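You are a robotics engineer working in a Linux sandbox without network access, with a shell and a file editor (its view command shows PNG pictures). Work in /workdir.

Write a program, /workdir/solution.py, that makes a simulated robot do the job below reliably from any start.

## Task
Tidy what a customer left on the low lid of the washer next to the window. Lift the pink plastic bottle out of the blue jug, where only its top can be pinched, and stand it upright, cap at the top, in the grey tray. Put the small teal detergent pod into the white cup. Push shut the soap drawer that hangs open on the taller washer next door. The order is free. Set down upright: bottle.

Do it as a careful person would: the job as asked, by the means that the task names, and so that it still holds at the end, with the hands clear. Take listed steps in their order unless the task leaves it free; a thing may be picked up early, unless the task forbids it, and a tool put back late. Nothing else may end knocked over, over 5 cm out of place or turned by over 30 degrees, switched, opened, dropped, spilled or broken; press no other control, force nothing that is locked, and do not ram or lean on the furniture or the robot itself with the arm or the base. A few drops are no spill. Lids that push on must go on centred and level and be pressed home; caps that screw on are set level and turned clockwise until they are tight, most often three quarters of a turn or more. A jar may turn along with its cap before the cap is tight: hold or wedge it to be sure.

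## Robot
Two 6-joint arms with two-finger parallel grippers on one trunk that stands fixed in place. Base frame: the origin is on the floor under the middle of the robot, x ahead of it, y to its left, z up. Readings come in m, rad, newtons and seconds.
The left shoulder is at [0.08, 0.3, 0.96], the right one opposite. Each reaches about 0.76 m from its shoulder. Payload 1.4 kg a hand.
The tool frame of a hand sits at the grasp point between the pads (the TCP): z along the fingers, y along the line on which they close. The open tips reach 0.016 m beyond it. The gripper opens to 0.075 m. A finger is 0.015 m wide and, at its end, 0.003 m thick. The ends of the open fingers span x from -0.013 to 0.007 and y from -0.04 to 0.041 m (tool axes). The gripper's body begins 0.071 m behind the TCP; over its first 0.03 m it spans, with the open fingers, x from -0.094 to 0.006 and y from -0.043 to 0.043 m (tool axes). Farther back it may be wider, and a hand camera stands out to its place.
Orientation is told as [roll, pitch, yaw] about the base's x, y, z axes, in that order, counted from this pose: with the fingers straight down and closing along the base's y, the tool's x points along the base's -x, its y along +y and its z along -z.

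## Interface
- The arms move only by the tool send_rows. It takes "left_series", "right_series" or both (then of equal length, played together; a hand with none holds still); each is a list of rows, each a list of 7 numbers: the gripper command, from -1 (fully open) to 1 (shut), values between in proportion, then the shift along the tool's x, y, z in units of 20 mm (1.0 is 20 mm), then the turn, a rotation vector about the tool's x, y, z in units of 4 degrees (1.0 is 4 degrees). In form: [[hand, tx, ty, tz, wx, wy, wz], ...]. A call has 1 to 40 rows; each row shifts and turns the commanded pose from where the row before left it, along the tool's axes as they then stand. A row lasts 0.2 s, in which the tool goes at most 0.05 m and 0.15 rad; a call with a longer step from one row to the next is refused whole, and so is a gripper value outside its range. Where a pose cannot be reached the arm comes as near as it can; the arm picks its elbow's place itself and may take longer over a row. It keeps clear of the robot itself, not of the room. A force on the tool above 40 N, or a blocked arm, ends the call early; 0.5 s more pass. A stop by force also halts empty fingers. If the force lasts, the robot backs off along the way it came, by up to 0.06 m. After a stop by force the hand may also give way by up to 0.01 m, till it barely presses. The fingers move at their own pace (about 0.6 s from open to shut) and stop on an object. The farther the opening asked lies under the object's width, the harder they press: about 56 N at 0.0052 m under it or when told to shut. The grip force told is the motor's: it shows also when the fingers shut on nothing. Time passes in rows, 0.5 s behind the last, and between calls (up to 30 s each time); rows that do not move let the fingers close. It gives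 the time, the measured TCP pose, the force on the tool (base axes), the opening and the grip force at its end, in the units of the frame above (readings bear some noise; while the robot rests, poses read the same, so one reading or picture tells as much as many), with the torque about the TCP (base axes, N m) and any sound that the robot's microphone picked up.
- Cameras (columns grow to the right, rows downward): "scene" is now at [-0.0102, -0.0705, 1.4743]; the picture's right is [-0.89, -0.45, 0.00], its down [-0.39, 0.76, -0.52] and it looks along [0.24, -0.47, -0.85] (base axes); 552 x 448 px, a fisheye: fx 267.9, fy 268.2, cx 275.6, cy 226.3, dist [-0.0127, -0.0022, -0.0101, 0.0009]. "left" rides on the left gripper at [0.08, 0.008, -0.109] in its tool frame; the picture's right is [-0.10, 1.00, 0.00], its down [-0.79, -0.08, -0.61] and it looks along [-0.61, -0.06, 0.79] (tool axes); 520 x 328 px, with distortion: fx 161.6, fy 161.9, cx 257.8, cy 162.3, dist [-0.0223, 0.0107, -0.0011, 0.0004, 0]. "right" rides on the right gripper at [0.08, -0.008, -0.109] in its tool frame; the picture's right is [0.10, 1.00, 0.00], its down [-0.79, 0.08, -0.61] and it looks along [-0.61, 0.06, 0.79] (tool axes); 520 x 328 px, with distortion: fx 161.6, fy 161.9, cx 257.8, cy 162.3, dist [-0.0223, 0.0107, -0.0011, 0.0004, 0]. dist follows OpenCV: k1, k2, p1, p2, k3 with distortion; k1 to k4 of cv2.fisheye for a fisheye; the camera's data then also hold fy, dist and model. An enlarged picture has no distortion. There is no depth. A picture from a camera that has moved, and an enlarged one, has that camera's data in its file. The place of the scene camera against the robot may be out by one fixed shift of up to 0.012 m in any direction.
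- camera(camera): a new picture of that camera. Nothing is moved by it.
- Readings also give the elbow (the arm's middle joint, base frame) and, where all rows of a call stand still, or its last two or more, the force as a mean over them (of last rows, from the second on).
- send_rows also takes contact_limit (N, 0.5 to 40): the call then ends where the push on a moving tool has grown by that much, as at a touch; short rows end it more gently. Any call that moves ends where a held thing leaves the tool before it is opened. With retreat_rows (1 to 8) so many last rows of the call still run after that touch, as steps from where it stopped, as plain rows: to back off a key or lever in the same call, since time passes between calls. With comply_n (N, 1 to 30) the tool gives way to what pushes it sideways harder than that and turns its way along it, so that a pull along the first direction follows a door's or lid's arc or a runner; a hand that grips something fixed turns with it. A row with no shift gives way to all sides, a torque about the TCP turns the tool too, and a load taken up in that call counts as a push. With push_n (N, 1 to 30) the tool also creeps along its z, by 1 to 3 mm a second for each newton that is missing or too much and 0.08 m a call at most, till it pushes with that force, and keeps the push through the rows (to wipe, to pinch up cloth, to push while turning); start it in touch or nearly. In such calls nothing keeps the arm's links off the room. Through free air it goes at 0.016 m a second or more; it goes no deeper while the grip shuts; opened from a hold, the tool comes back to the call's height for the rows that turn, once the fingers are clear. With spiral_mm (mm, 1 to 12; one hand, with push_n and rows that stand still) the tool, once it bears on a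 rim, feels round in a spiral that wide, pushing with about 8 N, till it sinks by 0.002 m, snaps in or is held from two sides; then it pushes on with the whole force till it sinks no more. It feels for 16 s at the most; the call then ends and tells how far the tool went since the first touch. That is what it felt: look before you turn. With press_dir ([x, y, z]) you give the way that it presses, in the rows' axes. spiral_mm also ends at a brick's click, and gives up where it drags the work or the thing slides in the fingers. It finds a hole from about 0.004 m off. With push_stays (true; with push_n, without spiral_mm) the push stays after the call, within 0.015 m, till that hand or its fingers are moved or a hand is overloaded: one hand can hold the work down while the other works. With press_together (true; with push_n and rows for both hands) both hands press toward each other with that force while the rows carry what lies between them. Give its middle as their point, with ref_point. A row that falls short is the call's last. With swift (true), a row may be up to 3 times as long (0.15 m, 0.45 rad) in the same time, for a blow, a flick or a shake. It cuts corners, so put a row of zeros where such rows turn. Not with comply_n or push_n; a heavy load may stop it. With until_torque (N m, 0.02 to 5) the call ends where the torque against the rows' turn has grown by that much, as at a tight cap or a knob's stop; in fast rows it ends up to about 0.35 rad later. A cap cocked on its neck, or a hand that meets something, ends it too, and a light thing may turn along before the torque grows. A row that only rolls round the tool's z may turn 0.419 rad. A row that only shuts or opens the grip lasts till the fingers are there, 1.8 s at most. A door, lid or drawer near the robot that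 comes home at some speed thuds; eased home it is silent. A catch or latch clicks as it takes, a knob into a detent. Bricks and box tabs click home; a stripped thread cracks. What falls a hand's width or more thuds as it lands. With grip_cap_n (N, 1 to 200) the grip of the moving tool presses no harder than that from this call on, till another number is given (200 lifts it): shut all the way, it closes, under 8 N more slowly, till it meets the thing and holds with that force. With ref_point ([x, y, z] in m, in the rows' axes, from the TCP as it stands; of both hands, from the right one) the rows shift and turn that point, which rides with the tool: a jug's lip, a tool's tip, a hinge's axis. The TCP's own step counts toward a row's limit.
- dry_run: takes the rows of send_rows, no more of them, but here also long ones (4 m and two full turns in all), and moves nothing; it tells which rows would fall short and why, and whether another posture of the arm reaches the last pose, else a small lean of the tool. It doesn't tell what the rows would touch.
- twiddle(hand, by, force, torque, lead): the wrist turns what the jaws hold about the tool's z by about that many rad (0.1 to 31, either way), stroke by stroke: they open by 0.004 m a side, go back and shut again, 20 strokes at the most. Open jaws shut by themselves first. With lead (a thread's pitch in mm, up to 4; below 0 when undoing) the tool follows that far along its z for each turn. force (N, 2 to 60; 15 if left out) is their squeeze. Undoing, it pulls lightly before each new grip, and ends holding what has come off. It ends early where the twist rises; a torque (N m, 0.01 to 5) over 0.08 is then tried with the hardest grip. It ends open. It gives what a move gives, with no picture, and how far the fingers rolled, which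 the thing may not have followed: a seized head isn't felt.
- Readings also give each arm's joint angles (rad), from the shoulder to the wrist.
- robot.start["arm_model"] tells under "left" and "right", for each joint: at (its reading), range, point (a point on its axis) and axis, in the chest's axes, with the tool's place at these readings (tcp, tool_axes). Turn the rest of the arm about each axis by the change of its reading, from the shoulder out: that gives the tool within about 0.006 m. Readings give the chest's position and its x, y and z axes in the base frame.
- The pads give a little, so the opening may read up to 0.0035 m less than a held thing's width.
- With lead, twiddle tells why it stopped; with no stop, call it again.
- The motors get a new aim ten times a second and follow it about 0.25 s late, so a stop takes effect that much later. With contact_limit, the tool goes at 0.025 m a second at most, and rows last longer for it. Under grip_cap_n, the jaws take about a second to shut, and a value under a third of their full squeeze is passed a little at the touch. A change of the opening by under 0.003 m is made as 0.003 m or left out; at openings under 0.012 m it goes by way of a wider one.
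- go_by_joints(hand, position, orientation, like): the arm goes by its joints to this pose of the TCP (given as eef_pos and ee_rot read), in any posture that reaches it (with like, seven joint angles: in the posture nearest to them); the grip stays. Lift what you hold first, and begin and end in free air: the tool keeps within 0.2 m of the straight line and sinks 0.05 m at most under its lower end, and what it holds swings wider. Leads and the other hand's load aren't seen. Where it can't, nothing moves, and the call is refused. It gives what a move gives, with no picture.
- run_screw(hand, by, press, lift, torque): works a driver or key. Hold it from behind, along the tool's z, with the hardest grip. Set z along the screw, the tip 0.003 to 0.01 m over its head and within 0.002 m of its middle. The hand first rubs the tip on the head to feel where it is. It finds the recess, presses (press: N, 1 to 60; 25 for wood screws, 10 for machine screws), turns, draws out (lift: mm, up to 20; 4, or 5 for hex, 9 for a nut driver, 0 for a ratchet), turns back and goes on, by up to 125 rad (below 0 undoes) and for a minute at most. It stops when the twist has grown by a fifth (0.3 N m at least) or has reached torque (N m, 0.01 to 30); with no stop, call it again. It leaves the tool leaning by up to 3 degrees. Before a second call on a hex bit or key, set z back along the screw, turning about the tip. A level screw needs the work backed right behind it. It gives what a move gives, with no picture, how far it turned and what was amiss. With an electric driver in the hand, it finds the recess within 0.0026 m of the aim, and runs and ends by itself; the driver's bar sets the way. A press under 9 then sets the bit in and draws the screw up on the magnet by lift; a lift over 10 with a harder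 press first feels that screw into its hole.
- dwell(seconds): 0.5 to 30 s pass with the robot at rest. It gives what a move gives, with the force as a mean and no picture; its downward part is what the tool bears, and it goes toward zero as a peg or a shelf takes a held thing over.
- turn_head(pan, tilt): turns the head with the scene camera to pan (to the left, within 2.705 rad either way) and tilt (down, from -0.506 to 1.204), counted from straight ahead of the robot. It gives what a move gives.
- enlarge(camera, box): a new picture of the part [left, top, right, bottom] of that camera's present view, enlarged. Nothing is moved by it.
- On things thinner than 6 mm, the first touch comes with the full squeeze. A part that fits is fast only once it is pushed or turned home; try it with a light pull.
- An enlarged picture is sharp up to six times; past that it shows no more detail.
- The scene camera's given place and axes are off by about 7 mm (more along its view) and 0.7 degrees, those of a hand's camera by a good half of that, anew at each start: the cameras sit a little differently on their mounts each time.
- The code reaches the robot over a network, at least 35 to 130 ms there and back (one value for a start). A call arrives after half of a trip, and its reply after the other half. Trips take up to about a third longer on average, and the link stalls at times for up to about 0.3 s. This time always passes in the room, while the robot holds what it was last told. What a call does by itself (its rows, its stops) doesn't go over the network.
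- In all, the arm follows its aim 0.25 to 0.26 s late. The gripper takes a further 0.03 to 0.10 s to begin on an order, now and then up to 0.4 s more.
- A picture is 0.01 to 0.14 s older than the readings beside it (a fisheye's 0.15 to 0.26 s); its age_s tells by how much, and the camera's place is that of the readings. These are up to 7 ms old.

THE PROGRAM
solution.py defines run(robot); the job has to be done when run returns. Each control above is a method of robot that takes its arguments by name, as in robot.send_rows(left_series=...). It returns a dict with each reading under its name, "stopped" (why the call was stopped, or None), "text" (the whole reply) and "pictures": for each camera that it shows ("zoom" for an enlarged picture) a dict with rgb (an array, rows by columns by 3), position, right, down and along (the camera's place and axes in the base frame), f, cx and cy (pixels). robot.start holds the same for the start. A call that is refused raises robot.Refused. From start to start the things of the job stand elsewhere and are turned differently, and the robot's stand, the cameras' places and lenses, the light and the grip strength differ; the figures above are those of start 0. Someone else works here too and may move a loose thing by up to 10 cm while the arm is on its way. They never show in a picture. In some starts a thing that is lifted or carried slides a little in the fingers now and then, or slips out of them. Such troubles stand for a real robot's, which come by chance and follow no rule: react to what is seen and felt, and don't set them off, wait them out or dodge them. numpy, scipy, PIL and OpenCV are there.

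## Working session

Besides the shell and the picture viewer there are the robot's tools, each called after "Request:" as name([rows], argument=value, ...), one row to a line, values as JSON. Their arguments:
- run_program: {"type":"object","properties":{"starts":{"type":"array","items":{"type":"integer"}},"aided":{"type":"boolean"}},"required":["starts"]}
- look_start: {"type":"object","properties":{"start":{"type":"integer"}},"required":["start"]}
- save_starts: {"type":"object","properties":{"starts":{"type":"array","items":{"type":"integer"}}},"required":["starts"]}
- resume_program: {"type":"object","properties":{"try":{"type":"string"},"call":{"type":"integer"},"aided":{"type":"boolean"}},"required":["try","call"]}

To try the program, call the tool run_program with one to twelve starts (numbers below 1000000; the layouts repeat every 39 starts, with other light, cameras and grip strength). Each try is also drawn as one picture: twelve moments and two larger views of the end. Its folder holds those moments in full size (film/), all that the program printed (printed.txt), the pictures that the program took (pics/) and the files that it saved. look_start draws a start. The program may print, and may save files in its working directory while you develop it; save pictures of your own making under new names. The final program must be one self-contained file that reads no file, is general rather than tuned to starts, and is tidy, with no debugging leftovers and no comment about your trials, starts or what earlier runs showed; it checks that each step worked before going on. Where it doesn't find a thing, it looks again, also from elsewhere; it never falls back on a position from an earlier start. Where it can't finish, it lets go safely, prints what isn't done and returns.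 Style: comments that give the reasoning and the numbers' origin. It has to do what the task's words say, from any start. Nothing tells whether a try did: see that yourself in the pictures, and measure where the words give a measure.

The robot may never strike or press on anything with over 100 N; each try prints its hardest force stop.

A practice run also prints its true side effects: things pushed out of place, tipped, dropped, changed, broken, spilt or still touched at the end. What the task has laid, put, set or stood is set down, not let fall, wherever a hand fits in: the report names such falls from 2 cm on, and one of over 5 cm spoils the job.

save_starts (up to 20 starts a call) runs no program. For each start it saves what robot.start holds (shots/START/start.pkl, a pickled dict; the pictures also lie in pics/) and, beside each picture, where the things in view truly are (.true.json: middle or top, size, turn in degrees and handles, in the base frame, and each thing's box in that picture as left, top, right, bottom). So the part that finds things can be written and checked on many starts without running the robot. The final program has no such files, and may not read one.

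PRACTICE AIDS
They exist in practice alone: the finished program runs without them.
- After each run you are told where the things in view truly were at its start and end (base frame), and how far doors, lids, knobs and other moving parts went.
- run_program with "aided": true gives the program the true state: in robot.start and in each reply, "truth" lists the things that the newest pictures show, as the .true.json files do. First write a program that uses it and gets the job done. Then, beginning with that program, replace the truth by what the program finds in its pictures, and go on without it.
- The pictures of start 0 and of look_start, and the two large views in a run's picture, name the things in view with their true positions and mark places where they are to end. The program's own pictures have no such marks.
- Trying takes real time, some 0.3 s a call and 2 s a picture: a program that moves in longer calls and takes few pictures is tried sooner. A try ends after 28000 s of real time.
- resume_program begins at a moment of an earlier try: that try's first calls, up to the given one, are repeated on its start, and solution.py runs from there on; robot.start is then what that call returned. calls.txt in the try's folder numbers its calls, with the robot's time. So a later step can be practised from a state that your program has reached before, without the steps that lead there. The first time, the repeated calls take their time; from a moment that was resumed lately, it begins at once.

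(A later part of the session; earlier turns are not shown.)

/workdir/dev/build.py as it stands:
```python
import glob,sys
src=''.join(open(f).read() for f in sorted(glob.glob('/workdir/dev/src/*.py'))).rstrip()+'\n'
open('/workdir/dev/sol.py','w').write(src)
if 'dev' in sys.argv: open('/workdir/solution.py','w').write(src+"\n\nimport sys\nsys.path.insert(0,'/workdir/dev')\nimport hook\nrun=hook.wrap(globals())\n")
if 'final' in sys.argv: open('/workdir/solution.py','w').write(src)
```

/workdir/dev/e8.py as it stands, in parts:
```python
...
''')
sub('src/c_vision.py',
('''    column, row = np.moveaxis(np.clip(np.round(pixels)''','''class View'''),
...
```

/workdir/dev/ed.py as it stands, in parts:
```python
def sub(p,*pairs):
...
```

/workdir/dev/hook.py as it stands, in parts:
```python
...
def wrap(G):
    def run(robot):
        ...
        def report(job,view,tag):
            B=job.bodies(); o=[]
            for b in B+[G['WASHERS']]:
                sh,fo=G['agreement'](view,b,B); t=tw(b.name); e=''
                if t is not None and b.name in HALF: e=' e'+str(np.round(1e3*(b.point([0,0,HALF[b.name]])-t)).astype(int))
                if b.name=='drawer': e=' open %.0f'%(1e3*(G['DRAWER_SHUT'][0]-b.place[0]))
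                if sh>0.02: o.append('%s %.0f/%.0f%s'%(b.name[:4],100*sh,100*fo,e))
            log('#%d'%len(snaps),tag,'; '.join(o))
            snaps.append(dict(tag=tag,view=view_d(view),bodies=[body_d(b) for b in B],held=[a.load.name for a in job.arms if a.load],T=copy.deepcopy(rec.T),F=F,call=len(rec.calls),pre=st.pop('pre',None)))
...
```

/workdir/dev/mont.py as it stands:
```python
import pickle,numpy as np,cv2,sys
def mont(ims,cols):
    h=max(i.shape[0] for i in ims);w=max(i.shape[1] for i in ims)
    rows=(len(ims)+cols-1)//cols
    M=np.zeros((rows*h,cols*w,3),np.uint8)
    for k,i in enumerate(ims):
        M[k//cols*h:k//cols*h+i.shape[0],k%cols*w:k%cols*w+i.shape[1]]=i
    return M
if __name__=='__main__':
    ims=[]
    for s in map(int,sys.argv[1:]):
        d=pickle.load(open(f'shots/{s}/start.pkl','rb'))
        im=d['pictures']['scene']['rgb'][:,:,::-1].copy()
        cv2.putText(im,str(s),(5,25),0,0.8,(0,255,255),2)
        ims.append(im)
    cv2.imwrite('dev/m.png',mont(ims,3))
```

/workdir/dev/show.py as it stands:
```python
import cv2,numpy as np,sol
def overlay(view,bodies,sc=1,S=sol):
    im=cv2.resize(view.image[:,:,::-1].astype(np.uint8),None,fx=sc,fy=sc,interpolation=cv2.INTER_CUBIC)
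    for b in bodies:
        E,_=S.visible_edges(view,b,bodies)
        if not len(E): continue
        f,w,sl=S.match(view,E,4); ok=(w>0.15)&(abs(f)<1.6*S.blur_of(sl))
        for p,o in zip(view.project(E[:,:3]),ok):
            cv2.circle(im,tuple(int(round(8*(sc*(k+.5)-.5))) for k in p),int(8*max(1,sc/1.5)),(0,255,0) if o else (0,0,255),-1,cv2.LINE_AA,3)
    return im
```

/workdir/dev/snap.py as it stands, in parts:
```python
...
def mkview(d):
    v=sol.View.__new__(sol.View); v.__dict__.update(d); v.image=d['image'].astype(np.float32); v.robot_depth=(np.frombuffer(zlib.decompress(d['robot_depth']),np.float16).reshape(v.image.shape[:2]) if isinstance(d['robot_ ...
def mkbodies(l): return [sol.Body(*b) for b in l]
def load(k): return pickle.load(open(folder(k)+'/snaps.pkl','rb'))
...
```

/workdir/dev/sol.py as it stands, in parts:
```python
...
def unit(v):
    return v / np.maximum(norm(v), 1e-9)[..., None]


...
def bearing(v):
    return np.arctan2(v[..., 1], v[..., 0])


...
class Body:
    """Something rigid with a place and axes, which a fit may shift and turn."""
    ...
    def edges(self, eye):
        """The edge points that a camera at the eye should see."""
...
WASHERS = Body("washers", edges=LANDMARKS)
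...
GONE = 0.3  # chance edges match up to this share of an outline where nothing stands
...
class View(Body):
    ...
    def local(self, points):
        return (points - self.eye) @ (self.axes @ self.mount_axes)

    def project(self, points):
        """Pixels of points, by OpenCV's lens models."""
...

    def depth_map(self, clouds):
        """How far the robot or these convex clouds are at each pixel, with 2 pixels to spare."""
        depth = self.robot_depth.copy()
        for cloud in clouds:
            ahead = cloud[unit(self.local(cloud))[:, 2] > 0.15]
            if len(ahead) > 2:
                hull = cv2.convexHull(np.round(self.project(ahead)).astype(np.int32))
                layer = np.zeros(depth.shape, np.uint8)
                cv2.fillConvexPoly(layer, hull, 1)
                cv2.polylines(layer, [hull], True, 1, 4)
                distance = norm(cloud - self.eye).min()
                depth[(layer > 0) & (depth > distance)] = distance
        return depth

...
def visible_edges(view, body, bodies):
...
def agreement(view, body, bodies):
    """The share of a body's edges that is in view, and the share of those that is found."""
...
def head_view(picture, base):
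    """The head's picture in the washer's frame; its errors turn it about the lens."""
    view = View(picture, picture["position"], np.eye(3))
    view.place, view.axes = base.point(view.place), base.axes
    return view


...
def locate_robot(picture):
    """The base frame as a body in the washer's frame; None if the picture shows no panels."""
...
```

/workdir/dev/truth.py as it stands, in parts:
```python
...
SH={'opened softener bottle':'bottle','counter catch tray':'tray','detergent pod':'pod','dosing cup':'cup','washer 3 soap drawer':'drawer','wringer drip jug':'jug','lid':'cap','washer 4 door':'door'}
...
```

View /workdir/runs/023_start398/film.png

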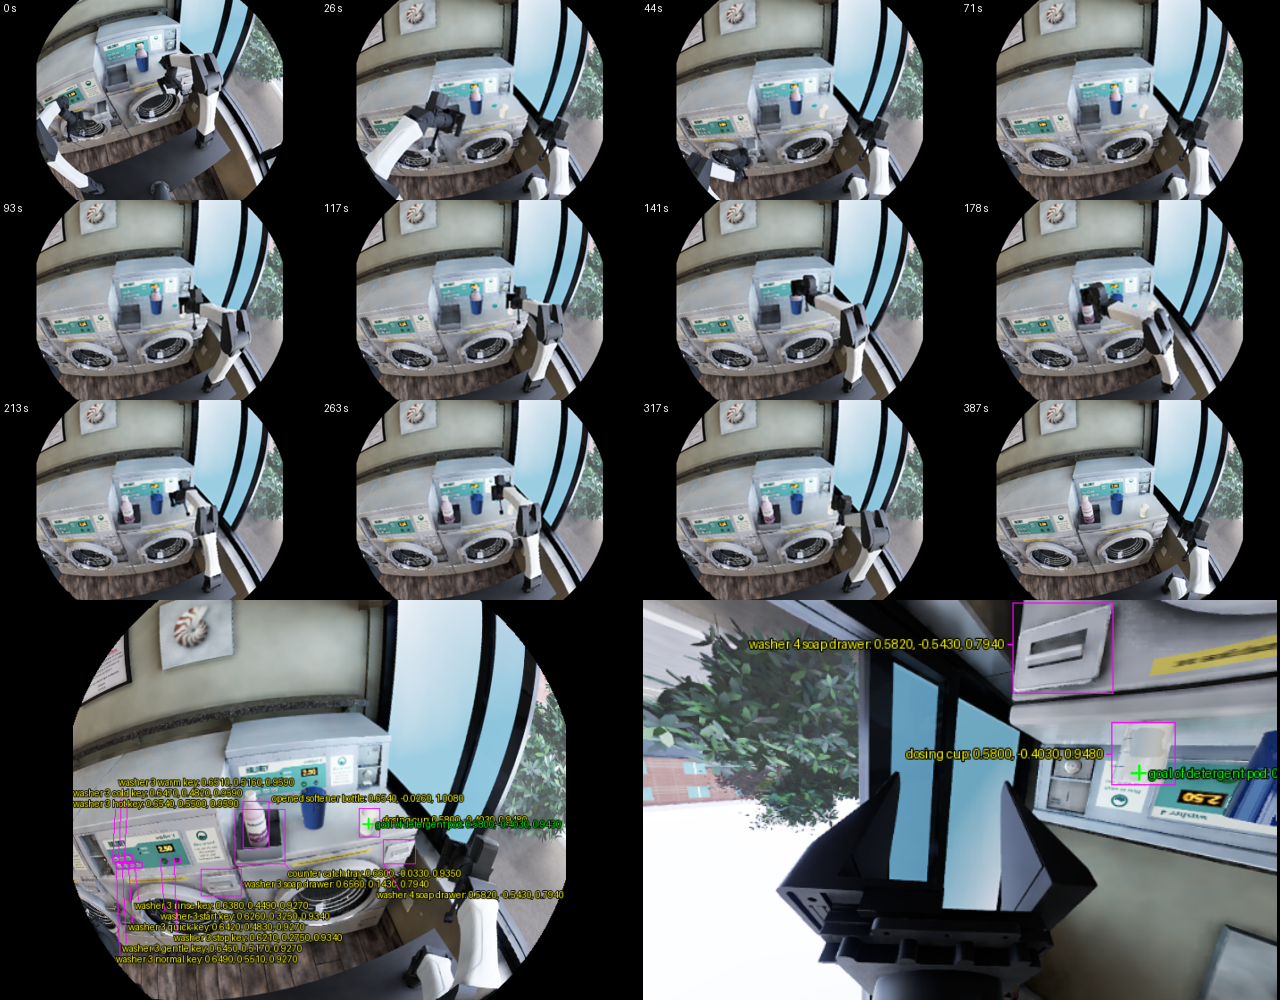

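```bash
cd /workdir/runs; ls 023_start392 023_start392/pics | head -70 | tr '\n' ' '; echo; head -30 023_start392/calls.txt | cut -c1-150; cat ../dev/snap.py; cat ../dev/crop.py
```

```text
023_start392: calls.txt film film.png pics printed.txt solution.py  023_start392/pics: 000_left.json 000_left.png 000_right.json 000_right.png 000_scene.json 000_scene.png 008_zoom.json 008_zoom.png 010_zoom.json 010_zoom.png 014_zoom.json 014_zoom.png 015_right.json 015_right.png 021_zoom.json 021_zoom.png 022_right.json 022_right.png 027_zoom.json 027_zoom.png 030_zoom.json 030_zoom.png 035_zoom.json 035_zoom.png 036_right.json 036_right.png 040_right.json 040_right.png 049_right.json 049_right.png 065_zoom.json 065_zoom.png 066_right.json 066_right.png 072_right.json 072_right.png 075_right.json 075_right.png 084_right.json 084_right.png 088_zoom.json 088_zoom.png 090_zoom.json 090_zoom.png 094_zoom.json 094_zoom.png 095_right.json 095_right.png 099_right.json 099_right.png 101_right.json 101_right.png 127_zoom.json 127_zoom.png 128_right.json 128_right.png 132_zoom.json 132_zoom.png 133_right.json 133_right.png 141_zoom.json 
1 3.8 s send_rows
2 7.2 s send_rows
3 10.2 s send_rows
4 11.7 s send_rows
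5 13.4 s turn_head
6 13.5 s enlarge
7 15.6 s turn_head
8 15.7 s enlarge
9 19.8 s send_rows
10 23.0 s send_rows
11 23.1 s enlarge
12 23.5 s camera
13 32.2 s send_rows
14 39.6 s send_rows
15 40.4 s send_rows
16 40.5 s enlarge
17 43.0 s camera
18 53.0 s send_rows
19 54.4 s send_rows
20 56.0 s turn_head
21 56.1 s enlarge
22 58.3 s turn_head
23 58.4 s enlarge
24 62.3 s send_rows
25 67.0 s send_rows
26 67.8 s send_rows
27 68.0 s enlarge
28 70.7 s camera
29 74.4 s send_rows
30 75.2 s send_rows
import zlib,pickle,glob,sys,cv2,numpy as np,sol
from show import overlay
from mont import mont
def folder(k): return sorted(glob.glob(f'/workdir/runs/{k}*' if '_' in k else f'/workdir/runs/*_start{k}'))[-1]
def mkview(d):
    v=sol.View.__new__(sol.View); v.__dict__.update(d); v.image=d['image'].astype(np.float32); v.robot_depth=(np.frombuffer(zlib.decompress(d['robot_depth']),np.float16).reshape(v.image.shape[:2]) if isinstance(d['robot_depth'],bytes) else d['robot_depth']).astype(np.float32); v.edge_maps=sol.sharp_edges(v.image); return v
def mkbodies(l): return [sol.Body(*b) for b in l]
def load(k): return pickle.load(open(folder(k)+'/snaps.pkl','rb'))
if __name__=='__main__':
    cols=int(sys.argv[1]); sc=float(sys.argv[2]); ims=[]
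    for a in sys.argv[3:]:
        k,idx=a.split(':'); S=load(k)
        for i in idx.split(','):
            raw=i.endswith('r'); i=int(i.rstrip('r')); s=S[i]; v=mkview(s['view'])
            im=overlay(v,[] if raw else mkbodies(s['bodies'])+[sol.WASHERS],sc)
            if not raw:
                m=cv2.resize((v.robot_depth<8).astype(np.uint8),im.shape[1::-1],interpolation=cv2.INTER_NEAREST); cv2.drawContours(im,cv2.findContours(m,cv2.RETR_LIST,cv2.CHAIN_APPROX_SIMPLE)[0],-1,(0,255,255),1)
            if s['tag']=='head': im=im[int(70*sc):int(440*sc)]
            cv2.putText(im,f'{k}:{i}',(3,14),0,0.5,(0,255,255),1); ims.append(im)
    cv2.imwrite('/workdir/dev/m.png',mont(ims,cols))
import sys,numpy as np,cv2,sol
from snap import *
name=sys.argv[1]; cols=int(sys.argv[2]); ims=[]
for a in sys.argv[3:]:
    k,idx=a.split(':'); S=load(k)
    for i in idx.split(','):
        raw=i.endswith('r'); i=int(i.rstrip('r')); s=S[i]; v=mkview(s['view']); F=s['F']; t=F[0].T@(np.array(s['T'][name]['centre'])-F[1])
        h=int(np.clip(dict(pod=.04,cup=.07).get(name,.13)*v.focal[0]/v.local(t)[2],15,100)); sc=150/h
        im=overlay(v,[] if raw else mkbodies(s['bodies']),sc); c=((v.project(t)+.5)*sc).astype(int); cv2.circle(im,tuple(c.tolist()),2,(0,0,255),-1)
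        im=np.ascontiguousarray(np.pad(im,((150,150),(150,150),(0,0)))[c[1]:c[1]+300,c[0]:c[0]+300]); cv2.putText(im,f'{k[-8:]}:{i}',(3,14),0,0.5,(0,255,255),1); ims.append(im)
cv2.imwrite('m.png',mont(ims,cols))
```

```bash
cd /workdir/dev; cp -r src src_023; python build.py dev
```

```text
(no output)
```

Request:
run_program(starts=[392,398,401], aided=true)

```text
start 392: the program ran to its end; ended at 394 s after 192 calls; force stops 0; side effects: none; picture: runs/024_start392/film.png
truly, at the start (base frame, m): opened softener bottle middle [0.688, -0.144, 1.008], turned -87.0 degrees; counter catch tray middle [0.633, 0.095, 0.935], turned -77.0 degrees; detergent pod middle [0.689, -0.291, 0.914], turned 57.0 degrees; dosing cup middle [0.605, -0.396, 0.948], turned -33.0 degrees; washer 3 soap drawer middle [0.493, 0.3, 0.794], slid to 0.1 (shut 0.0, open 0.15); washer 3 stop key middle [0.539, 0.429, 0.934], slid to -0.0 (shut 0.0, open 0.003); washer 3 start key middle [0.536, 0.479, 0.934], slid to -0.0 (shut 0.0, open 0.003); washer 4 soap drawer middle [0.625, -0.385, 0.794], slid to 0.0 (shut 0.0, open 0.15); wringer drip jug middle [0.688, -0.144, 0.97], turned -87.0 degrees; lid middle [0.688, -0.144, 1.099], turned -87.0 degrees; washer 4 door middle [0.563, -0.117, 0.572], turned to 0.0 degrees (shut 0.0, open 92.0); washer 3 door middle [0.532, 0.572, 0.572], turned to 0.0 degrees (shut 0.0, open 112.0)
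truly, at the end (base frame, m): opened softener bottle middle [0.626, 0.095, 1.008], turned -66.0 degrees; counter catch tray middle [0.633, 0.095, 0.935], turned -77.0 degrees; detergent pod middle [0.599, -0.391, 0.929]; dosing cup middle [0.601, -0.393, 0.948], turned -31.0 degrees; washer 3 soap drawer middle [0.493, 0.3, 0.794], slid to 0.1 (shut 0.0, open 0.15); washer 3 start key middle [0.536, 0.479, 0.934], slid to -0.0 (shut 0.0, open 0.003); washer 3 stop key middle [0.539, 0.429, 0.934], slid to -0.0 (shut 0.0, open 0.003); washer 3 rinse key middle [0.529, 0.604, 0.927], slid to -0.0 (shut 0.0, open 0.003); washer 3 cold key middle [0.533, 0.638, 0.959], slid to -0.0 (shut 0.0, open 0.003); washer 3 quick key middle [0.528, 0.638, 0.927], slid to -0.0 (shut 0.0, open 0.003); washer 3 warm key middle [0.531, 0.672, 0.959], slid to -0.0 (shut 0.0, open 0.003); washer 3 gentle key middle [0.526, 0.672, 0.927], slid to -0.0 (shut 0.0, open 0.003); washer 3 hot key middle [0.53, 0.706, 0.959], slid to -0.0 (shut 0.0, open 0.003); washer 3 normal key middle [0.525, 0.706, 0.927], slid to -0.0 (shut 0.0, open 0.003); washer 4 soap drawer middle [0.625, -0.385, 0.794], slid to 0.0 (shut 0.0, open 0.15); wringer drip jug middle [0.683, -0.146, 0.97], turned -88.0 degrees
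truly, parts that move: washer 3 soap drawer slides from 0 (shut) to 150 (open) mm: 100 at the start, 100 to 100 on the way, 100 at the end; washer 3 stop key slides from 0 (shut) to 3 (open) mm: -0 at the start, -0 to -0 on the way, -0 at the end; washer 3 start key slides from 0 (shut) to 3 (open) mm: -0 at the start, -0 to -0 on the way, -0 at the end; washer 4 soap drawer slides from 0 (shut) to 150 (open) mm: 0 at the start, 0 to 0 on the way, 0 at the end; washer 4 door turns from 0 (shut) to 92 (open) degrees: 0 at the start, 0 to 0 on the way, 0 at the end; washer 3 door turns from 0 (shut) to 112 (open) degrees: 0 at the start, 0 to 0 on the way, 0 at the end; washer 3 rinse key slides from 0 (shut) to 3 (open) mm: -0 at the start, -0 to -0 on the way, -0 at the end; washer 3 cold key slides from 0 (shut) to 3 (open) mm: -0 at the start, -0 to -0 on the way, -0 at the end
Looking again: the right hand doesn't make out what is before it.
Looking again: the right hand doesn't make out what is before it.
Looking again: the right hand doesn't make out what is before it.
Looking again: the right hand doesn't make out what is before it.
Looking again: the right hand doesn't make out what is before it.
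Looking again: the right hand doesn't make out what is before it.
Not done: push the drawer shut

start 398: the program ran to its end; ended at 304 s after 225 calls; force stops 0; side effects: none; picture: runs/024_start398/film.png
truly, at the start (base frame, m): opened softener bottle middle [0.689, -0.235, 1.008], turned -96.0 degrees; counter catch tray middle [0.66, -0.033, 0.935], turned -99.0 degrees; dosing cup middle [0.576, -0.399, 0.948], turned -34.0 degrees; washer 3 soap drawer middle [0.556, 0.154, 0.794], slid to 0.1 (shut 0.0, open 0.15); washer 3 stop key middle [0.621, 0.275, 0.934], slid to -0.0 (shut 0.0, open 0.003); washer 3 start key middle [0.626, 0.325, 0.934], slid to -0.0 (shut 0.0, open 0.003); washer 3 rinse key middle [0.638, 0.449, 0.927], slid to -0.0 (shut 0.0, open 0.003); washer 3 quick key middle [0.642, 0.483, 0.927], slid to -0.0 (shut 0.0, open 0.003); wringer drip jug middle [0.689, -0.235, 0.97], turned -96.0 degrees; washer 4 soap drawer middle [0.582, -0.543, 0.794], slid to 0.0 (shut 0.0, open 0.15); washer 3 cold key middle [0.647, 0.482, 0.959], slid to -0.0 (shut 0.0, open 0.003); washer 3 gentle key middle [0.645, 0.517, 0.927], slid to -0.0 (shut 0.0, open 0.003); washer 3 warm key middle [0.651, 0.516, 0.959], slid to -0.0 (shut 0.0, open 0.003); washer 4 door middle [0.562, -0.269, 0.572], turned to 0.0 degrees (shut 0.0, open 92.0); washer 3 normal key middle [0.649, 0.551, 0.927], slid to -0.0 (shut 0.0, open 0.003); washer 3 hot key middle [0.654, 0.55, 0.959], slid to -0.0 (shut 0.0, open 0.003)
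truly, at the end (base frame, m): opened softener bottle middle [0.653, -0.029, 1.008], turned -78.0 degrees; counter catch tray middle [0.66, -0.033, 0.935], turned -99.0 degrees; dosing cup middle [0.574, -0.401, 0.948], turned -33.0 degrees; washer 3 soap drawer middle [0.656, 0.143, 0.794], slid to -0.0 (shut 0.0, open 0.15); washer 3 rinse key middle [0.638, 0.449, 0.927], slid to -0.0 (shut 0.0, open 0.003); washer 3 start key middle [0.626, 0.325, 0.934], slid to -0.0 (shut 0.0, open 0.003); washer 3 cold key middle [0.647, 0.482, 0.959], slid to -0.0 (shut 0.0, open 0.003); washer 3 quick key middle [0.642, 0.483, 0.927], slid to -0.0 (shut 0.0, open 0.003); washer 3 warm key middle [0.651, 0.516, 0.959], slid to -0.0 (shut 0.0, open 0.003); washer 3 stop key middle [0.621, 0.275, 0.934], slid to -0.0 (shut 0.0, open 0.003); washer 3 gentle key middle [0.645, 0.517, 0.927], slid to -0.0 (shut 0.0, open 0.003); washer 3 hot key middle [0.654, 0.55, 0.959], slid to -0.0 (shut 0.0, open 0.003); washer 3 normal key middle [0.649, 0.551, 0.927], slid to -0.0 (shut 0.0, open 0.003); washer 4 soap drawer middle [0.582, -0.543, 0.794], slid to 0.0 (shut 0.0, open 0.15)
truly, parts that move: washer 3 soap drawer slides from 0 (shut) to 150 (open) mm: 100 at the start, -0 to 100 on the way, -0 at the end; washer 3 stop key slides from 0 (shut) to 3 (open) mm: -0 at the start, -0 to -0 on the way, -0 at the end; washer 3 start key slides from 0 (shut) to 3 (open) mm: -0 at the start, -0 to -0 on the way, -0 at the end; washer 3 rinse key slides from 0 (shut) to 3 (open) mm: -0 at the start, -0 to -0 on the way, -0 at the end; washer 3 quick key slides from 0 (shut) to 3 (open) mm: -0 at the start, -0 to -0 on the way, -0 at the end; washer 4 soap drawer slides from 0 (shut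) to 150 (open) mm: 0 at the start, 0 to 0 on the way, 0 at the end; washer 3 cold key slides from 0 (shut) to 3 (open) mm: -0 at the start, -0 to -0 on the way, -0 at the end; washer 3 gentle key slides from 0 (shut) to 3 (open) mm: -0 at the start, -0 to -0 on the way, -0 at the end
All done.

start 401: the program ran to its end; ended at 349 s after 221 calls; force stops 0; side effects: none; picture: runs/024_start401/film.png
truly, at the start (base frame, m): opened softener bottle middle [0.688, -0.144, 1.008], turned -86.0 degrees; counter catch tray middle [0.714, 0.061, 0.935], turned 23.0 degrees; detergent pod middle [0.719, -0.255, 0.914], turned 178.0 degrees; dosing cup middle [0.711, -0.334, 0.948], turned 159.0 degrees; washer 3 soap drawer middle [0.485, 0.274, 0.794], slid to 0.1 (shut 0.0, open 0.15); washer 3 stop key middle [0.527, 0.404, 0.934], slid to -0.0 (shut 0.0, open 0.003); washer 3 start key middle [0.524, 0.454, 0.934], slid to -0.0 (shut 0.0, open 0.003); washer 4 soap drawer middle [0.632, -0.408, 0.794], slid to 0.0 (shut 0.0, open 0.15); wringer drip jug middle [0.688, -0.144, 0.97], turned -86.0 degrees; washer 4 door middle [0.565, -0.142, 0.572], turned to 0.0 degrees (shut 0.0, open 92.0); lid middle [0.688, -0.144, 1.099], turned -86.0 degrees; washer 3 door middle [0.517, 0.547, 0.572], turned to 0.0 degrees (shut 0.0, open 112.0)
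truly, at the end (base frame, m): opened softener bottle middle [0.688, -0.144, 1.008], turned -86.0 degrees; counter catch tray middle [0.714, 0.061, 0.935], turned 23.0 degrees; detergent pod middle [0.72, -0.334, 0.931]; dosing cup middle [0.715, -0.333, 0.948], turned 159.0 degrees; washer 3 soap drawer middle [0.585, 0.281, 0.794], slid to -0.0 (shut 0.0, open 0.15); washer 3 start key middle [0.524, 0.454, 0.934], slid to -0.0 (shut 0.0, open 0.003); washer 3 rinse key middle [0.514, 0.579, 0.927], slid to -0.0 (shut 0.0, open 0.003); washer 3 stop key middle [0.527, 0.404, 0.934], slid to -0.0 (shut 0.0, open 0.003); washer 3 cold key middle [0.517, 0.613, 0.959], slid to -0.0 (shut 0.0, open 0.003); washer 3 quick key middle [0.512, 0.613, 0.927], slid to -0.0 (shut 0.0, open 0.003); washer 3 warm key middle [0.515, 0.647, 0.959], slid to -0.0 (shut 0.0, open 0.003); washer 3 gentle key middle [0.509, 0.647, 0.927], slid to -0.0 (shut 0.0, open 0.003); washer 3 hot key middle [0.512, 0.681, 0.959], slid to -0.0 (shut 0.0, open 0.003); washer 3 normal key middle [0.507, 0.681, 0.927], slid to -0.0 (shut 0.0, open 0.003); washer 4 soap drawer middle [0.632, -0.408, 0.794], slid to 0.0 (shut 0.0, open 0.15); washer 3 vault lock middle [0.533, 0.796, 0.93], turned to 0.0 degrees (shut 0.0, open 90.0)
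truly, parts that move: washer 3 soap drawer slides from 0 (shut) to 150 (open) mm: 100 at the start, -0 to 100 on the way, -0 at the end; washer 3 stop key slides from 0 (shut) to 3 (open) mm: -0 at the start, -0 to -0 on the way, -0 at the end; washer 3 start key slides from 0 (shut) to 3 (open) mm: -0 at the start, -0 to -0 on the way, -0 at the end; washer 4 soap drawer slides from 0 (shut) to 150 (open) mm: 0 at the start, 0 to 0 on the way, 0 at the end; washer 4 door turns from 0 (shut) to 92 (open) degrees: 0 at the start, 0 to 0 on the way, 0 at the end; washer 3 door turns from 0 (shut) to 112 (open) degrees: 0 at the start, 0 to 0 on the way, 0 at the end; washer 3 rinse key slides from 0 (shut) to 3 (open) mm: -0 at the start, -0 to -0 on the way, -0 at the end; washer 3 cold key slides from 0 (shut) to 3 (open) mm: -0 at the start, -0 to -0 on the way, -0 at the end
Looking again: the right hand doesn't make out what is before it.
Looking again: the right hand doesn't make out what is before it.
Looking again: the right hand doesn't make out what is before it.
Looking again: the right hand doesn't make out what is before it.
Looking again: the right hand doesn't make out what is before it.
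Looking again: the right hand doesn't make out what is before it.
Not done: stand the bottle in the tray
```

```bash
cd /workdir/runs; sed 's/  */ /g' 024_start392/log.txt | head -32 | cut -c1-210; echo; grep -n -B9 -m1 '!!' 024_start401/log.txt | sed 's/  */ /g' | cut -c1-230; grep lens 024_start401/log.txt
```

```text
 0 0.0 /workdir/runs/024_start392
 1 4.0 glide left n1 at [-0.149 0.493 1.011] p63 b2.30 err [-0.5 -0.2 0.8] lead [ 1 0 -1] F [2. 2. 4.] gap 0.075 0.1
 2 7.4 glide right n1 at [-0.251 -0.099 1.01 ] p63 b2.30 err [ 0.6 -0.5 0.3] lead [-1 0 0] F [ 2. -0. 4.] gap 0.075 0.1
 3 10.3 travel left n1 at [-0.19 0.693 1.009] p63 b2.31 err [-0.6 -1.2 -1. ] lead [1 1 1] F [ 0. -2. 0.] gap 0.075 0.0
 4 11.8 travel right n1 at [-0.272 -0.165 1.011] p63 b2.31 err [ 0.2 -0.5 1.4] lead [ 0 0 -1] F [2. 1. 1.] gap 0.075 0.0
 6 13.5 search_drawer ('open 102.1', (1.0, np.float32(0.70674914)))
 8 15.8 search jug ok None
 8 15.8 search tray ok None
 8 15.8 search cup ok None
 8 15.8 through_mouth pod 0.00 slant 50
 8 15.8 through_mouth pod 0.00 slant 50
 8 15.8 search pod ok None
 8 15.8 #0 head draw 36/28 open 102; jug 70/95 e[-5 18 0]; tray 100/78 e[ 6 23 0]; bott 29/39 e[-3 20 1]; cup 100/74 e[-13 9 0]; pod 100/89 e[-9 9 1]; wash 53/83
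 8 15.8 == shut_drawer
 9 19.8 grip right n1 at [-0.272 -0.165 1.011] p63 b2.31 err lead [ 0 1 -1] F [1. 1. 0.] gap 0.075 0.0
 10 23.1 travel right n1 at [-0.131 -0.007 1.06 ] p43 b1.41 err [-1.2 -0.6 0.2] lead [1 1 0] F [-0. -0. 1.] gap 0.075 0.1
 11 23.1 lens right [0.0015 0.0048 0.001 ]
 12 23.1 look right ((0.015, 0.05),) 0.00 d [ 4.8 -42.6 0.9] [-3.3 1.8 -5.6] off [-2.5 0.4 -0.5 2.1 4.9 -7.5] [ 9 -33 5]
 12 23.1 #2 right draw 24/43 open 102; jug 70/93 e[-5 18 0]; tray 86/83 e[ 6 23 0]; bott 32/50 e[-3 20 1]; cup 100/16 e[-13 9 0]; pod 100/31 e[-9 9 1]; wash 72/84
 13 32.4 grip right n1 at [-0.127 -0.049 1.061] p41 b1.40 err lead [ 1 -1 0] F [-2. -2. -1.] gap 0.0 0.0
 17 42.3 travel right n4 at [-0.18 0.422 0.846] p40 b0.71 err [ 1.3 1.1 -0.6] lead [ 1 -1 0] F [-0. 3. -1.] gap 0.0 0.1
 18 42.3 search tray ok None
 18 42.3 search cup ok None
 18 42.3 #3 head jug 70/95 e[-5 18 0]; tray 100/77 e[ 6 23 0]; bott 29/39 e[-3 20 1]; cup 100/74 e[-13 9 0]; pod 100/88 e[-9 9 1]; wash 53/83
 19 42.3 look right ((0.008, 0.025), 'drawer') 0.00 d [0. 0. 0.] [0. 0. 0.] off [-2.5 0.4 -0.5 2.1 4.9 -7.5] [ 9 -33 5]
 19 42.3 #4 right draw 84/15 open 102; tray 42/16 e[ 6 23 0]; wash 20/56
 19 42.3 !! Trouble("the right hand doesn't make out what is before it")
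 21 56.3 travel right n2 at [-0.262 -0.198 1.017] p63 b2.30 err [0.7 0.2 1.8] lead [-1 0 -2] F [ 2. -1. 3.] gap 0.0 0.1
 23 57.9 search_drawer ('open 102.3', (1.0, np.float32(0.71585)))
 25 60.1 search tray ok None
 25 60.1 search cup ok None
 25 60.1 #5 head jug 77/92 e[-5 18 0]; tray 100/77 e[ 6 23 0]; bott 30/44 e[-3 20 1]; cup 100/72 e[-13 9 0]; pod 100/85 e[-9 9 1]; draw 36/26 open 102; wash 53/83

80- 79 139.0 #16 right jug 38/86 e[-1 0 0]; bott 28/70 e[-1 0 1]; wash 14/98
81- 86 147.1 glide right n7 at [ 0.096 -0.014 1.086] p97 b1.43 err [ 0.3 0.4 -4. ] lead [ 0 2 12] F [ 1. -1. -3.] gap 0.0602 0.1
82- 87 147.1 look right ((0.003, 0.01), 'bottle') 0.00 d [-0.6 0.8 -1.8] [0. 0.1 0. ] off [ 0.1 -0. -0.3 -1.8 -0.8 -1.9] [-4 -8 -2]
83- 87 147.1 #17 right jug 42/88 e[-1 0 0]; bott 39/48 e[-1 0 1]; wash 12/88
84- 87 147.1 search bottle NONE None
85- 87 147.1 search_bottle NONE None
86- 89 150.7 glide right n2 at [ 0.118 -0.011 1.093] p98 b1.29 err [ 0.4 -0.4 0.1] lead [ 4 2 -7] F [-5. -1. -0.] gap 0.0602 0.1
87- 90 150.7 look right ((0.003, 0.01), 'bottle') 0.00 d [0. 0. 0.] [0. 0. 0.] off [ 0.1 -0. -0.3 -1.8 -0.8 -1.9] [-4 -8 -2]
88- 90 150.7 #18 right jug 40/91 e[-1 0 0]; bott 32/58 e[-1 0 1]; wash 20/45
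89: 90 150.7 !! Trouble("the right hand doesn't make out what is before it")
 11   25.7 lens left [-0.0036 -0.0003  0.0007]
 37   78.2 lens right [-0.0048 -0.0007  0.0117]
```

```bash
cd /workdir/dev; python snap.py 2 1.3 024_start392:0,0r,2,4 024_start401:18,18r
```

```text
(no output)
```

View /workdir/dev/m.png

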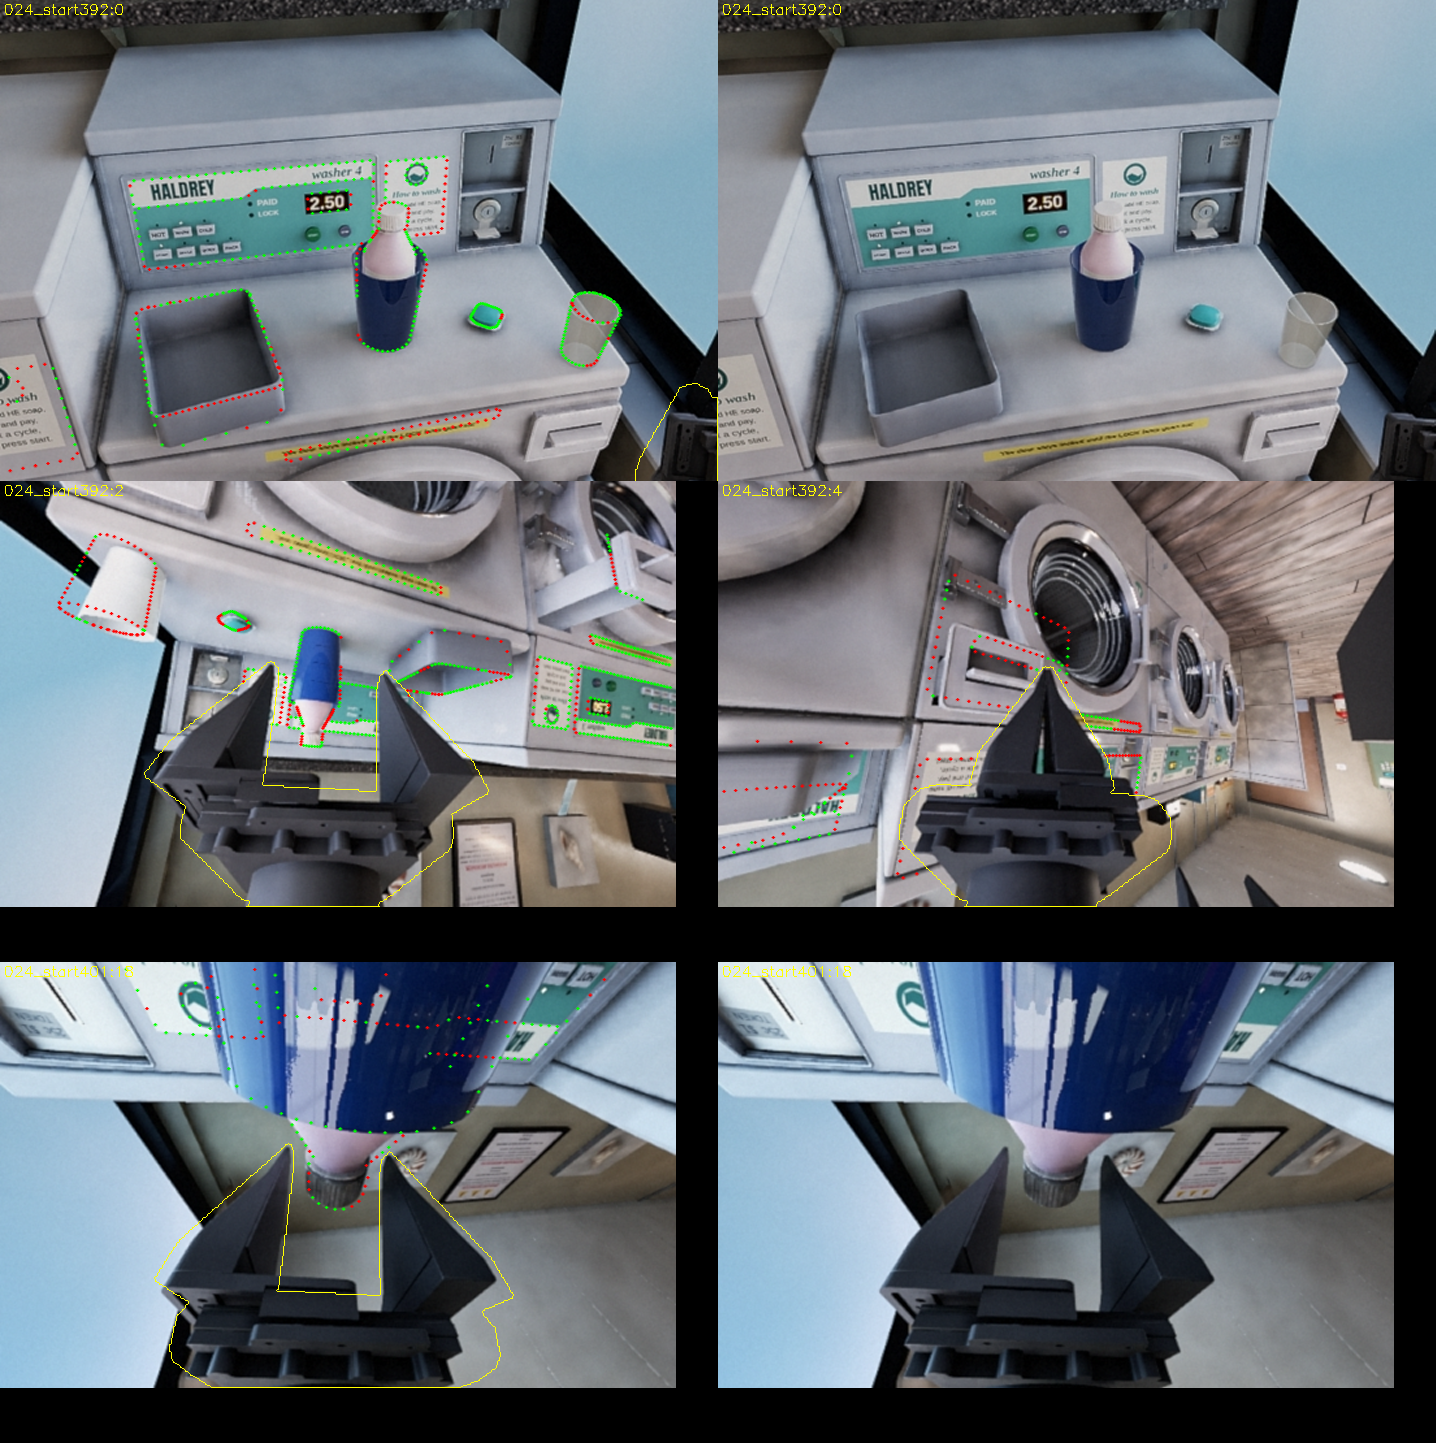

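```bash
cd /workdir/dev; cat > y2.py <<'EOF'
import pickle,glob,sys,numpy as np,sol
from sol import *
from truth import SH,frame
from snap import mkview
np.set_printoptions(precision=1,suppress=True,linewidth=200)
def one(d):
    try: C=pickle.load(open(d+'/calls.pkl','rb')); S=pickle.load(open(d+'/snaps.pkl','rb'))
    except Exception as e: return
    F=next((s['F'] for s in S if s.get('F')),None)
    if not F: return
    true=Body('base',-F[0].T@F[1],F[0].T); pic=C['start']['pictures']['scene']
    b=locate_robot(pic)
    if b is None: return d[8:],None
    v=head_view(pic,b)
    e,_=visible_edges(v,WASHERS,[])
    return d[8:],np.r_[1e3*(b.place-true.place)[:2],np.degrees(bearing(b.axes[:,0])-bearing(true.axes[:,0]))]
if __name__=='__main__':
    from multiprocessing import Pool
    R=[r for r in Pool(2).map(one,sorted(glob.glob('../runs/0[12]*'))) if r]
    E=np.array([e for d,e in R if e is not None]); print(len(R),len(E),'sd',E.std(0),'mean',E.mean(0))
    for d,e in R:
        if e is None or np.hypot(*e[:2])>18: print(d,e)
EOF
OMP_NUM_THREADS=1 python -W ignore y2.py; nproc; ls ../runs | wc -l; ls ../runs/*/snaps.pkl | wc -l
```

```text
66 66 sd [ 9.3 16.4  1. ] mean [-4.1  4.1 -0.3]
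010_start25 [-6.8 17.3 -0.3]
011_start25 [-6.8 17.3 -0.3]
012_start8 [-8.5 18.4 -0.3]
013_start11 [-26.2  -7.2   0.1]
016_start30 [-4.7 22.1 -1.3]
017_start1 [-20.2  -4.5  -0.3]
018_start84 [-22.9  -2.6   0.2]
019_start104 [-18.3  -0.2   0.6]
019_start107 [-15.4  15.7  -0.6]
024_start392 [ 22.5 113.8  -7.3]
024_start398 [-5.3 19.2 -0.7]
2
93
68
```

```bash
cd /workdir/dev; cat > y3.py <<'EOF'
# share of edges found at the recorded (post-look) pose for all hand views
import pickle,glob,sys,numpy as np,sol
from sol import *
from snap import mkview,mkbodies
def share(v,B):
    shown,found=np.array([agreement(v,b,B) for b in B]).T
    c=shown*[len(b.edges(v.eye)) for b in B]; c[1:]*=np.where(found[1:]<GONE,.25,1)
    return c@found/max(c.sum(),30),c.sum(),' '.join('%s %.0f/%.0f'%(b.name[:3],100*s,100*f) for b,s,f in zip(B,shown,found) if s>.02)
def one(d):
    o=[]
    for i,s in enumerate(pickle.load(open(d,'rb'))):
        if s['tag'] in('left','right','head'):
            v=mkview(s['view']); B=[WASHERS]+[b for b in mkbodies(s['bodies']) if b.name not in s['held']]
            if s['tag']=='head':
                if i: continue
                B=B[:1]
            o.append((*share(v,B),d[8:-10]+':%d'%i,s['tag'],s['held']))
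    return o
if __name__=='__main__':
    from multiprocessing import Pool
    R=sum(Pool(2).map(one,[d for d in sorted(glob.glob('../runs/*/snaps.pkl')) if d[8:11]>=sys.argv[1] and d[8:11] not in('020','021')]),[])
    pickle.dump(R,open('shares.pkl','wb'))
    H=[r for r in R if r[4]=='head']; R=[r for r in R if r[4]!='head' and 'bottle' not in r[5] and '392' not in r[3]]
    print('head',np.sort([r[0] for r in H])[:8].round(2),'hand',len(R),np.percentile([r[0] for r in R],[1,5,25,50]).round(2))
    for r in sorted(R)[:int(sys.argv[2])]: print('%.2f %3.0f'%r[:2],*r[2:])
EOF
OMP_NUM_THREADS=1 python -W ignore y3.py 016 14
cat > e12.py <<'EOF'
from ed import sub
sub('src/c_vision.py',
'''            ahead = cloud[unit(self.local(cloud))[:, 2] > 0.15]
            if len(ahead) > 2:
                hull = cv2.convexHull(np.round(self.project(ahead)).astype(np.int32))
''','''            ahead = self.part_ahead(cloud)
            if len(ahead):
                hull = cv2.convexHull(np.round(self.project(ahead)).astype(np.int32))
''',
'''    def depth_map(self, clouds):''','''    def part_ahead(self, cloud):
        """A convex cloud, cut off 1 cm before the lens."""
        beyond = self.local(cloud)[:, 2:] - 0.01
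        kept = beyond[:, 0] > 0
        share = beyond[kept] / (beyond[kept] - beyond[~kept, None])
        cuts = cloud[kept] + share * (cloud[~kept, None] - cloud[kept])
        return np.vstack([cloud[kept], *cuts])

    def depth_map(self, clouds):''')
EOF
python e12.py; python build.py; time OMP_NUM_THREADS=1 python -W ignore y3.py 016 14
```

```text
head [0.8  0.84 0.84 0.85 0.85 0.85 0.86 0.86] hand 692 [0.62 0.71 0.78 0.83]
0.42 150 was 20/34 jug 40/60 bot 32/50 024_start401:48 right []
0.54 153 was 20/42 jug 40/89 bot 32/60 024_start401:43 right []
0.55 153 was 20/45 jug 40/83 bot 32/59 024_start401:33 right []
0.55 152 was 20/42 jug 40/87 bot 32/66 024_start401:53 right []
0.55 151 was 20/44 jug 40/87 bot 32/62 024_start401:38 right []
0.56 151 was 20/45 jug 40/91 bot 32/58 024_start401:18 right []
0.57 220 was 6/85 jug 27/81 tra 32/63 cup 82/43 pod 100/48 bot 36/57 018_start83:40 right []
0.62 543 was 46/86 dra 95/85 jug 38/30 tra 93/32 bot 25/55 cup 100/39 pod 100/32 018_start84:6 left []
0.63 167 was 2/89 jug 63/74 tra 53/41 cup 36/62 pod 100/74 022_start202:14 right []
0.66 407 was 31/81 jug 40/92 tra 100/71 bot 24/65 cup 100/41 pod 100/37 022_start202:2 left []
0.66 196 was 9/89 jug 33/85 tra 17/41 pod 100/58 cup 81/62 bot 14/54 017_start53:36 right []
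0.66 220 was 26/62 jug 25/93 tra 9/10 bot 8/100 cup 100/66 018_start93:15 right []
0.66 190 was 3/100 jug 65/87 tra 61/54 bot 5/0 cup 49/61 pod 100/63 022_start202:13 right []
0.67 270 was 27/93 jug 62/46 tra 22/45 bot 35/10 cup 100/48 019_start110:20 right []
head [0.8  0.84 0.84 0.85 0.85 0.85 0.86 0.86] hand 692 [0.66 0.72 0.78 0.83]
0.57 220 was 6/85 jug 27/81 tra 32/63 cup 82/43 pod 100/48 bot 36/57 018_start83:40 right []
0.60  82 was 7/69 jug 40/60 bot 22/49 024_start401:48 right []
0.62 543 was 46/86 dra 95/85 jug 38/30 tra 93/32 bot 25/55 cup 100/39 pod 100/32 018_start84:6 left []
0.63 167 was 2/89 jug 63/74 tra 53/41 cup 36/62 pod 100/74 022_start202:14 right []
0.66 407 was 31/81 jug 40/92 tra 100/71 bot 24/65 cup 100/41 pod 100/37 022_start202:2 left []
0.66 196 was 9/89 jug 33/85 tra 17/41 pod 100/58 cup 81/62 bot 14/54 017_start53:36 right []
0.66 220 was 26/62 jug 25/93 tra 9/10 bot 8/100 cup 100/66 018_start93:15 right []
0.66 190 was 3/100 jug 65/87 tra 61/54 bot 5/0 cup 49/61 pod 100/63 022_start202:13 right []
0.67 270 was 27/93 jug 62/46 tra 22/45 bot 35/10 cup 100/48 019_start110:20 right []
0.67 153 was 16/100 cup 100/37 017_start1:51 right []
0.67 164 was 18/100 jug 8/73 cup 100/35 017_start1:50 right []
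0.68 303 was 21/91 jug 42/92 tra 72/42 cup 92/54 pod 100/68 018_start102:14 right []
0.68 562 was 55/88 dra 96/87 jug 40/30 tra 94/57 bot 26/23 cup 100/35 pod 100/34 018_start95:4 left []
0.69 236 was 19/99 jug 37/67 tra 62/46 cup 39/42 pod 100/64 019_start83:14 right []
real	0m43.931s
user	1m20.275s
sys	0m3.654s
```

```bash
cd /workdir/dev; cat > y4.py <<'EOF'
import pickle,sys,cv2,numpy as np
from sol import *
from show import overlay
from mont import mont
ims=[]
for d in sys.argv[1:]:
    pic=pickle.load(open('../runs/'+d+'/calls.pkl','rb'))['start']['pictures']['scene']
    import sol; keep=[]; f=sol.base_under; sol.base_under=lambda v,p:(keep.append(v),f(v,p))[1]
    locate_robot(pic); sol.base_under=f; print(agreement(keep[-1],WASHERS,[])); ims.append(overlay(keep[-1],[WASHERS],1.3)[:400])
cv2.imwrite('m.png',mont(ims,2))
EOF
python y4.py 024_start392 018_start84; grep -h '#0 head' ../runs/01[6-9]*/log.txt | grep -o 'jug [^;]*' | grep -o 'e\[.*' | tr -d '\n' | sed 's/  */ /g'
```

```text
(0.9954954954954955, np.float32(0.48533237))
(1.0, np.float32(0.65616786))
e[-1 0 0]e[-2 1 0]e[-2 -1 0]e[-1 2 0]e[-2 1 0]e[-2 0 0]e[-2 1 0]e[-2 2 0]e[-2 1 0]e[-1 1 0]e[-2 1 0]e[-1 2 0]e[-3 1 0]e[-2 1 0]e[-2 1 0]e[-2 1 0]e[-1 1 0]e[-2 1 0]e[-2 0 0]e[-3 1 0]e[-2 0 0]e[-2 1 0]e[-3 2 0]e[-3 1 0]e[-2 0 0]e[-1 3 0]e[-2 1 0]e[-2 2 0]e[-3 1 0]e[-1 2 0]e[-1 1 0]
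```

View /workdir/dev/m.png

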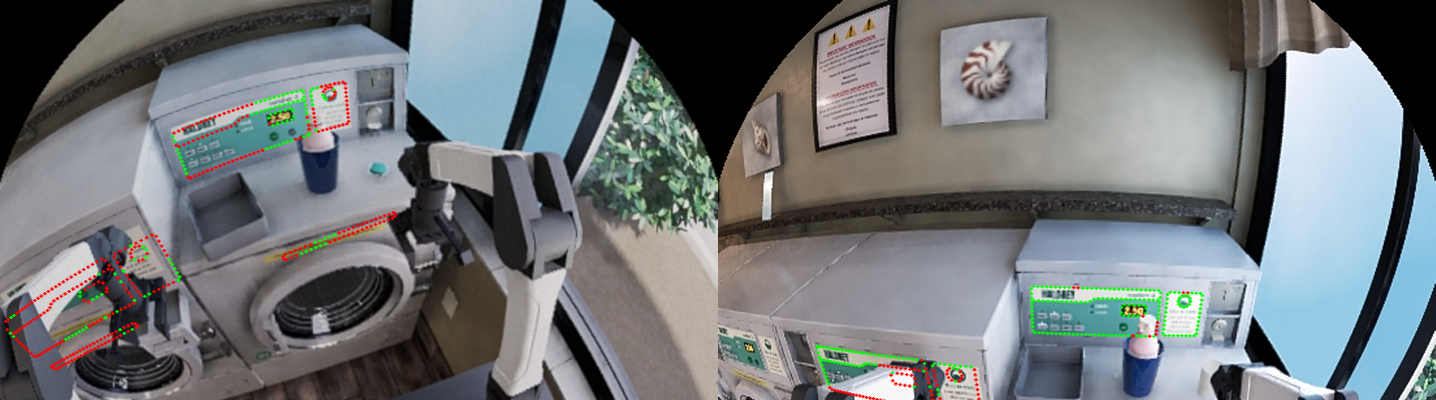

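```bash
cd /workdir/dev; python snap.py 2 1.3 018_start84:6 022_start202:2,14 018_start83:40; grep -B1 -E '#6 ' ../runs/018_start84/log.txt | head -1 | sed 's/  */ /g'; grep -E 'look left' ../runs/022_start202/log.txt | head -3 | sed 's/  */ /g'
```

```text
 21 42.0 look left (0.003, 0.01, 'drawer') 0.68 d [-3.6 -1.1 1. ] [0.6 0.3 0.3] off [-0.7 1.1 -0.6 -0.9 -0.2 -0.6] [10 9 7]
 12 25.5 look left ((0.015, 0.05),) 0.00 d [ 4.1 9.7 -9.7] [ 0. 3.3 -0.6] off [ 0.9 0.8 0.1 3.3 -0.6 0.1] [7 1 2]
 14 32.4 look left ((0.008, 0.025),) 0.00 d [ 3.9 -4.5 -0.2] [ 0.6 -0.5 0. ] off [ 0.8 0.3 -0.1 2.8 -1.2 0. ] [11 -1 -1]
```

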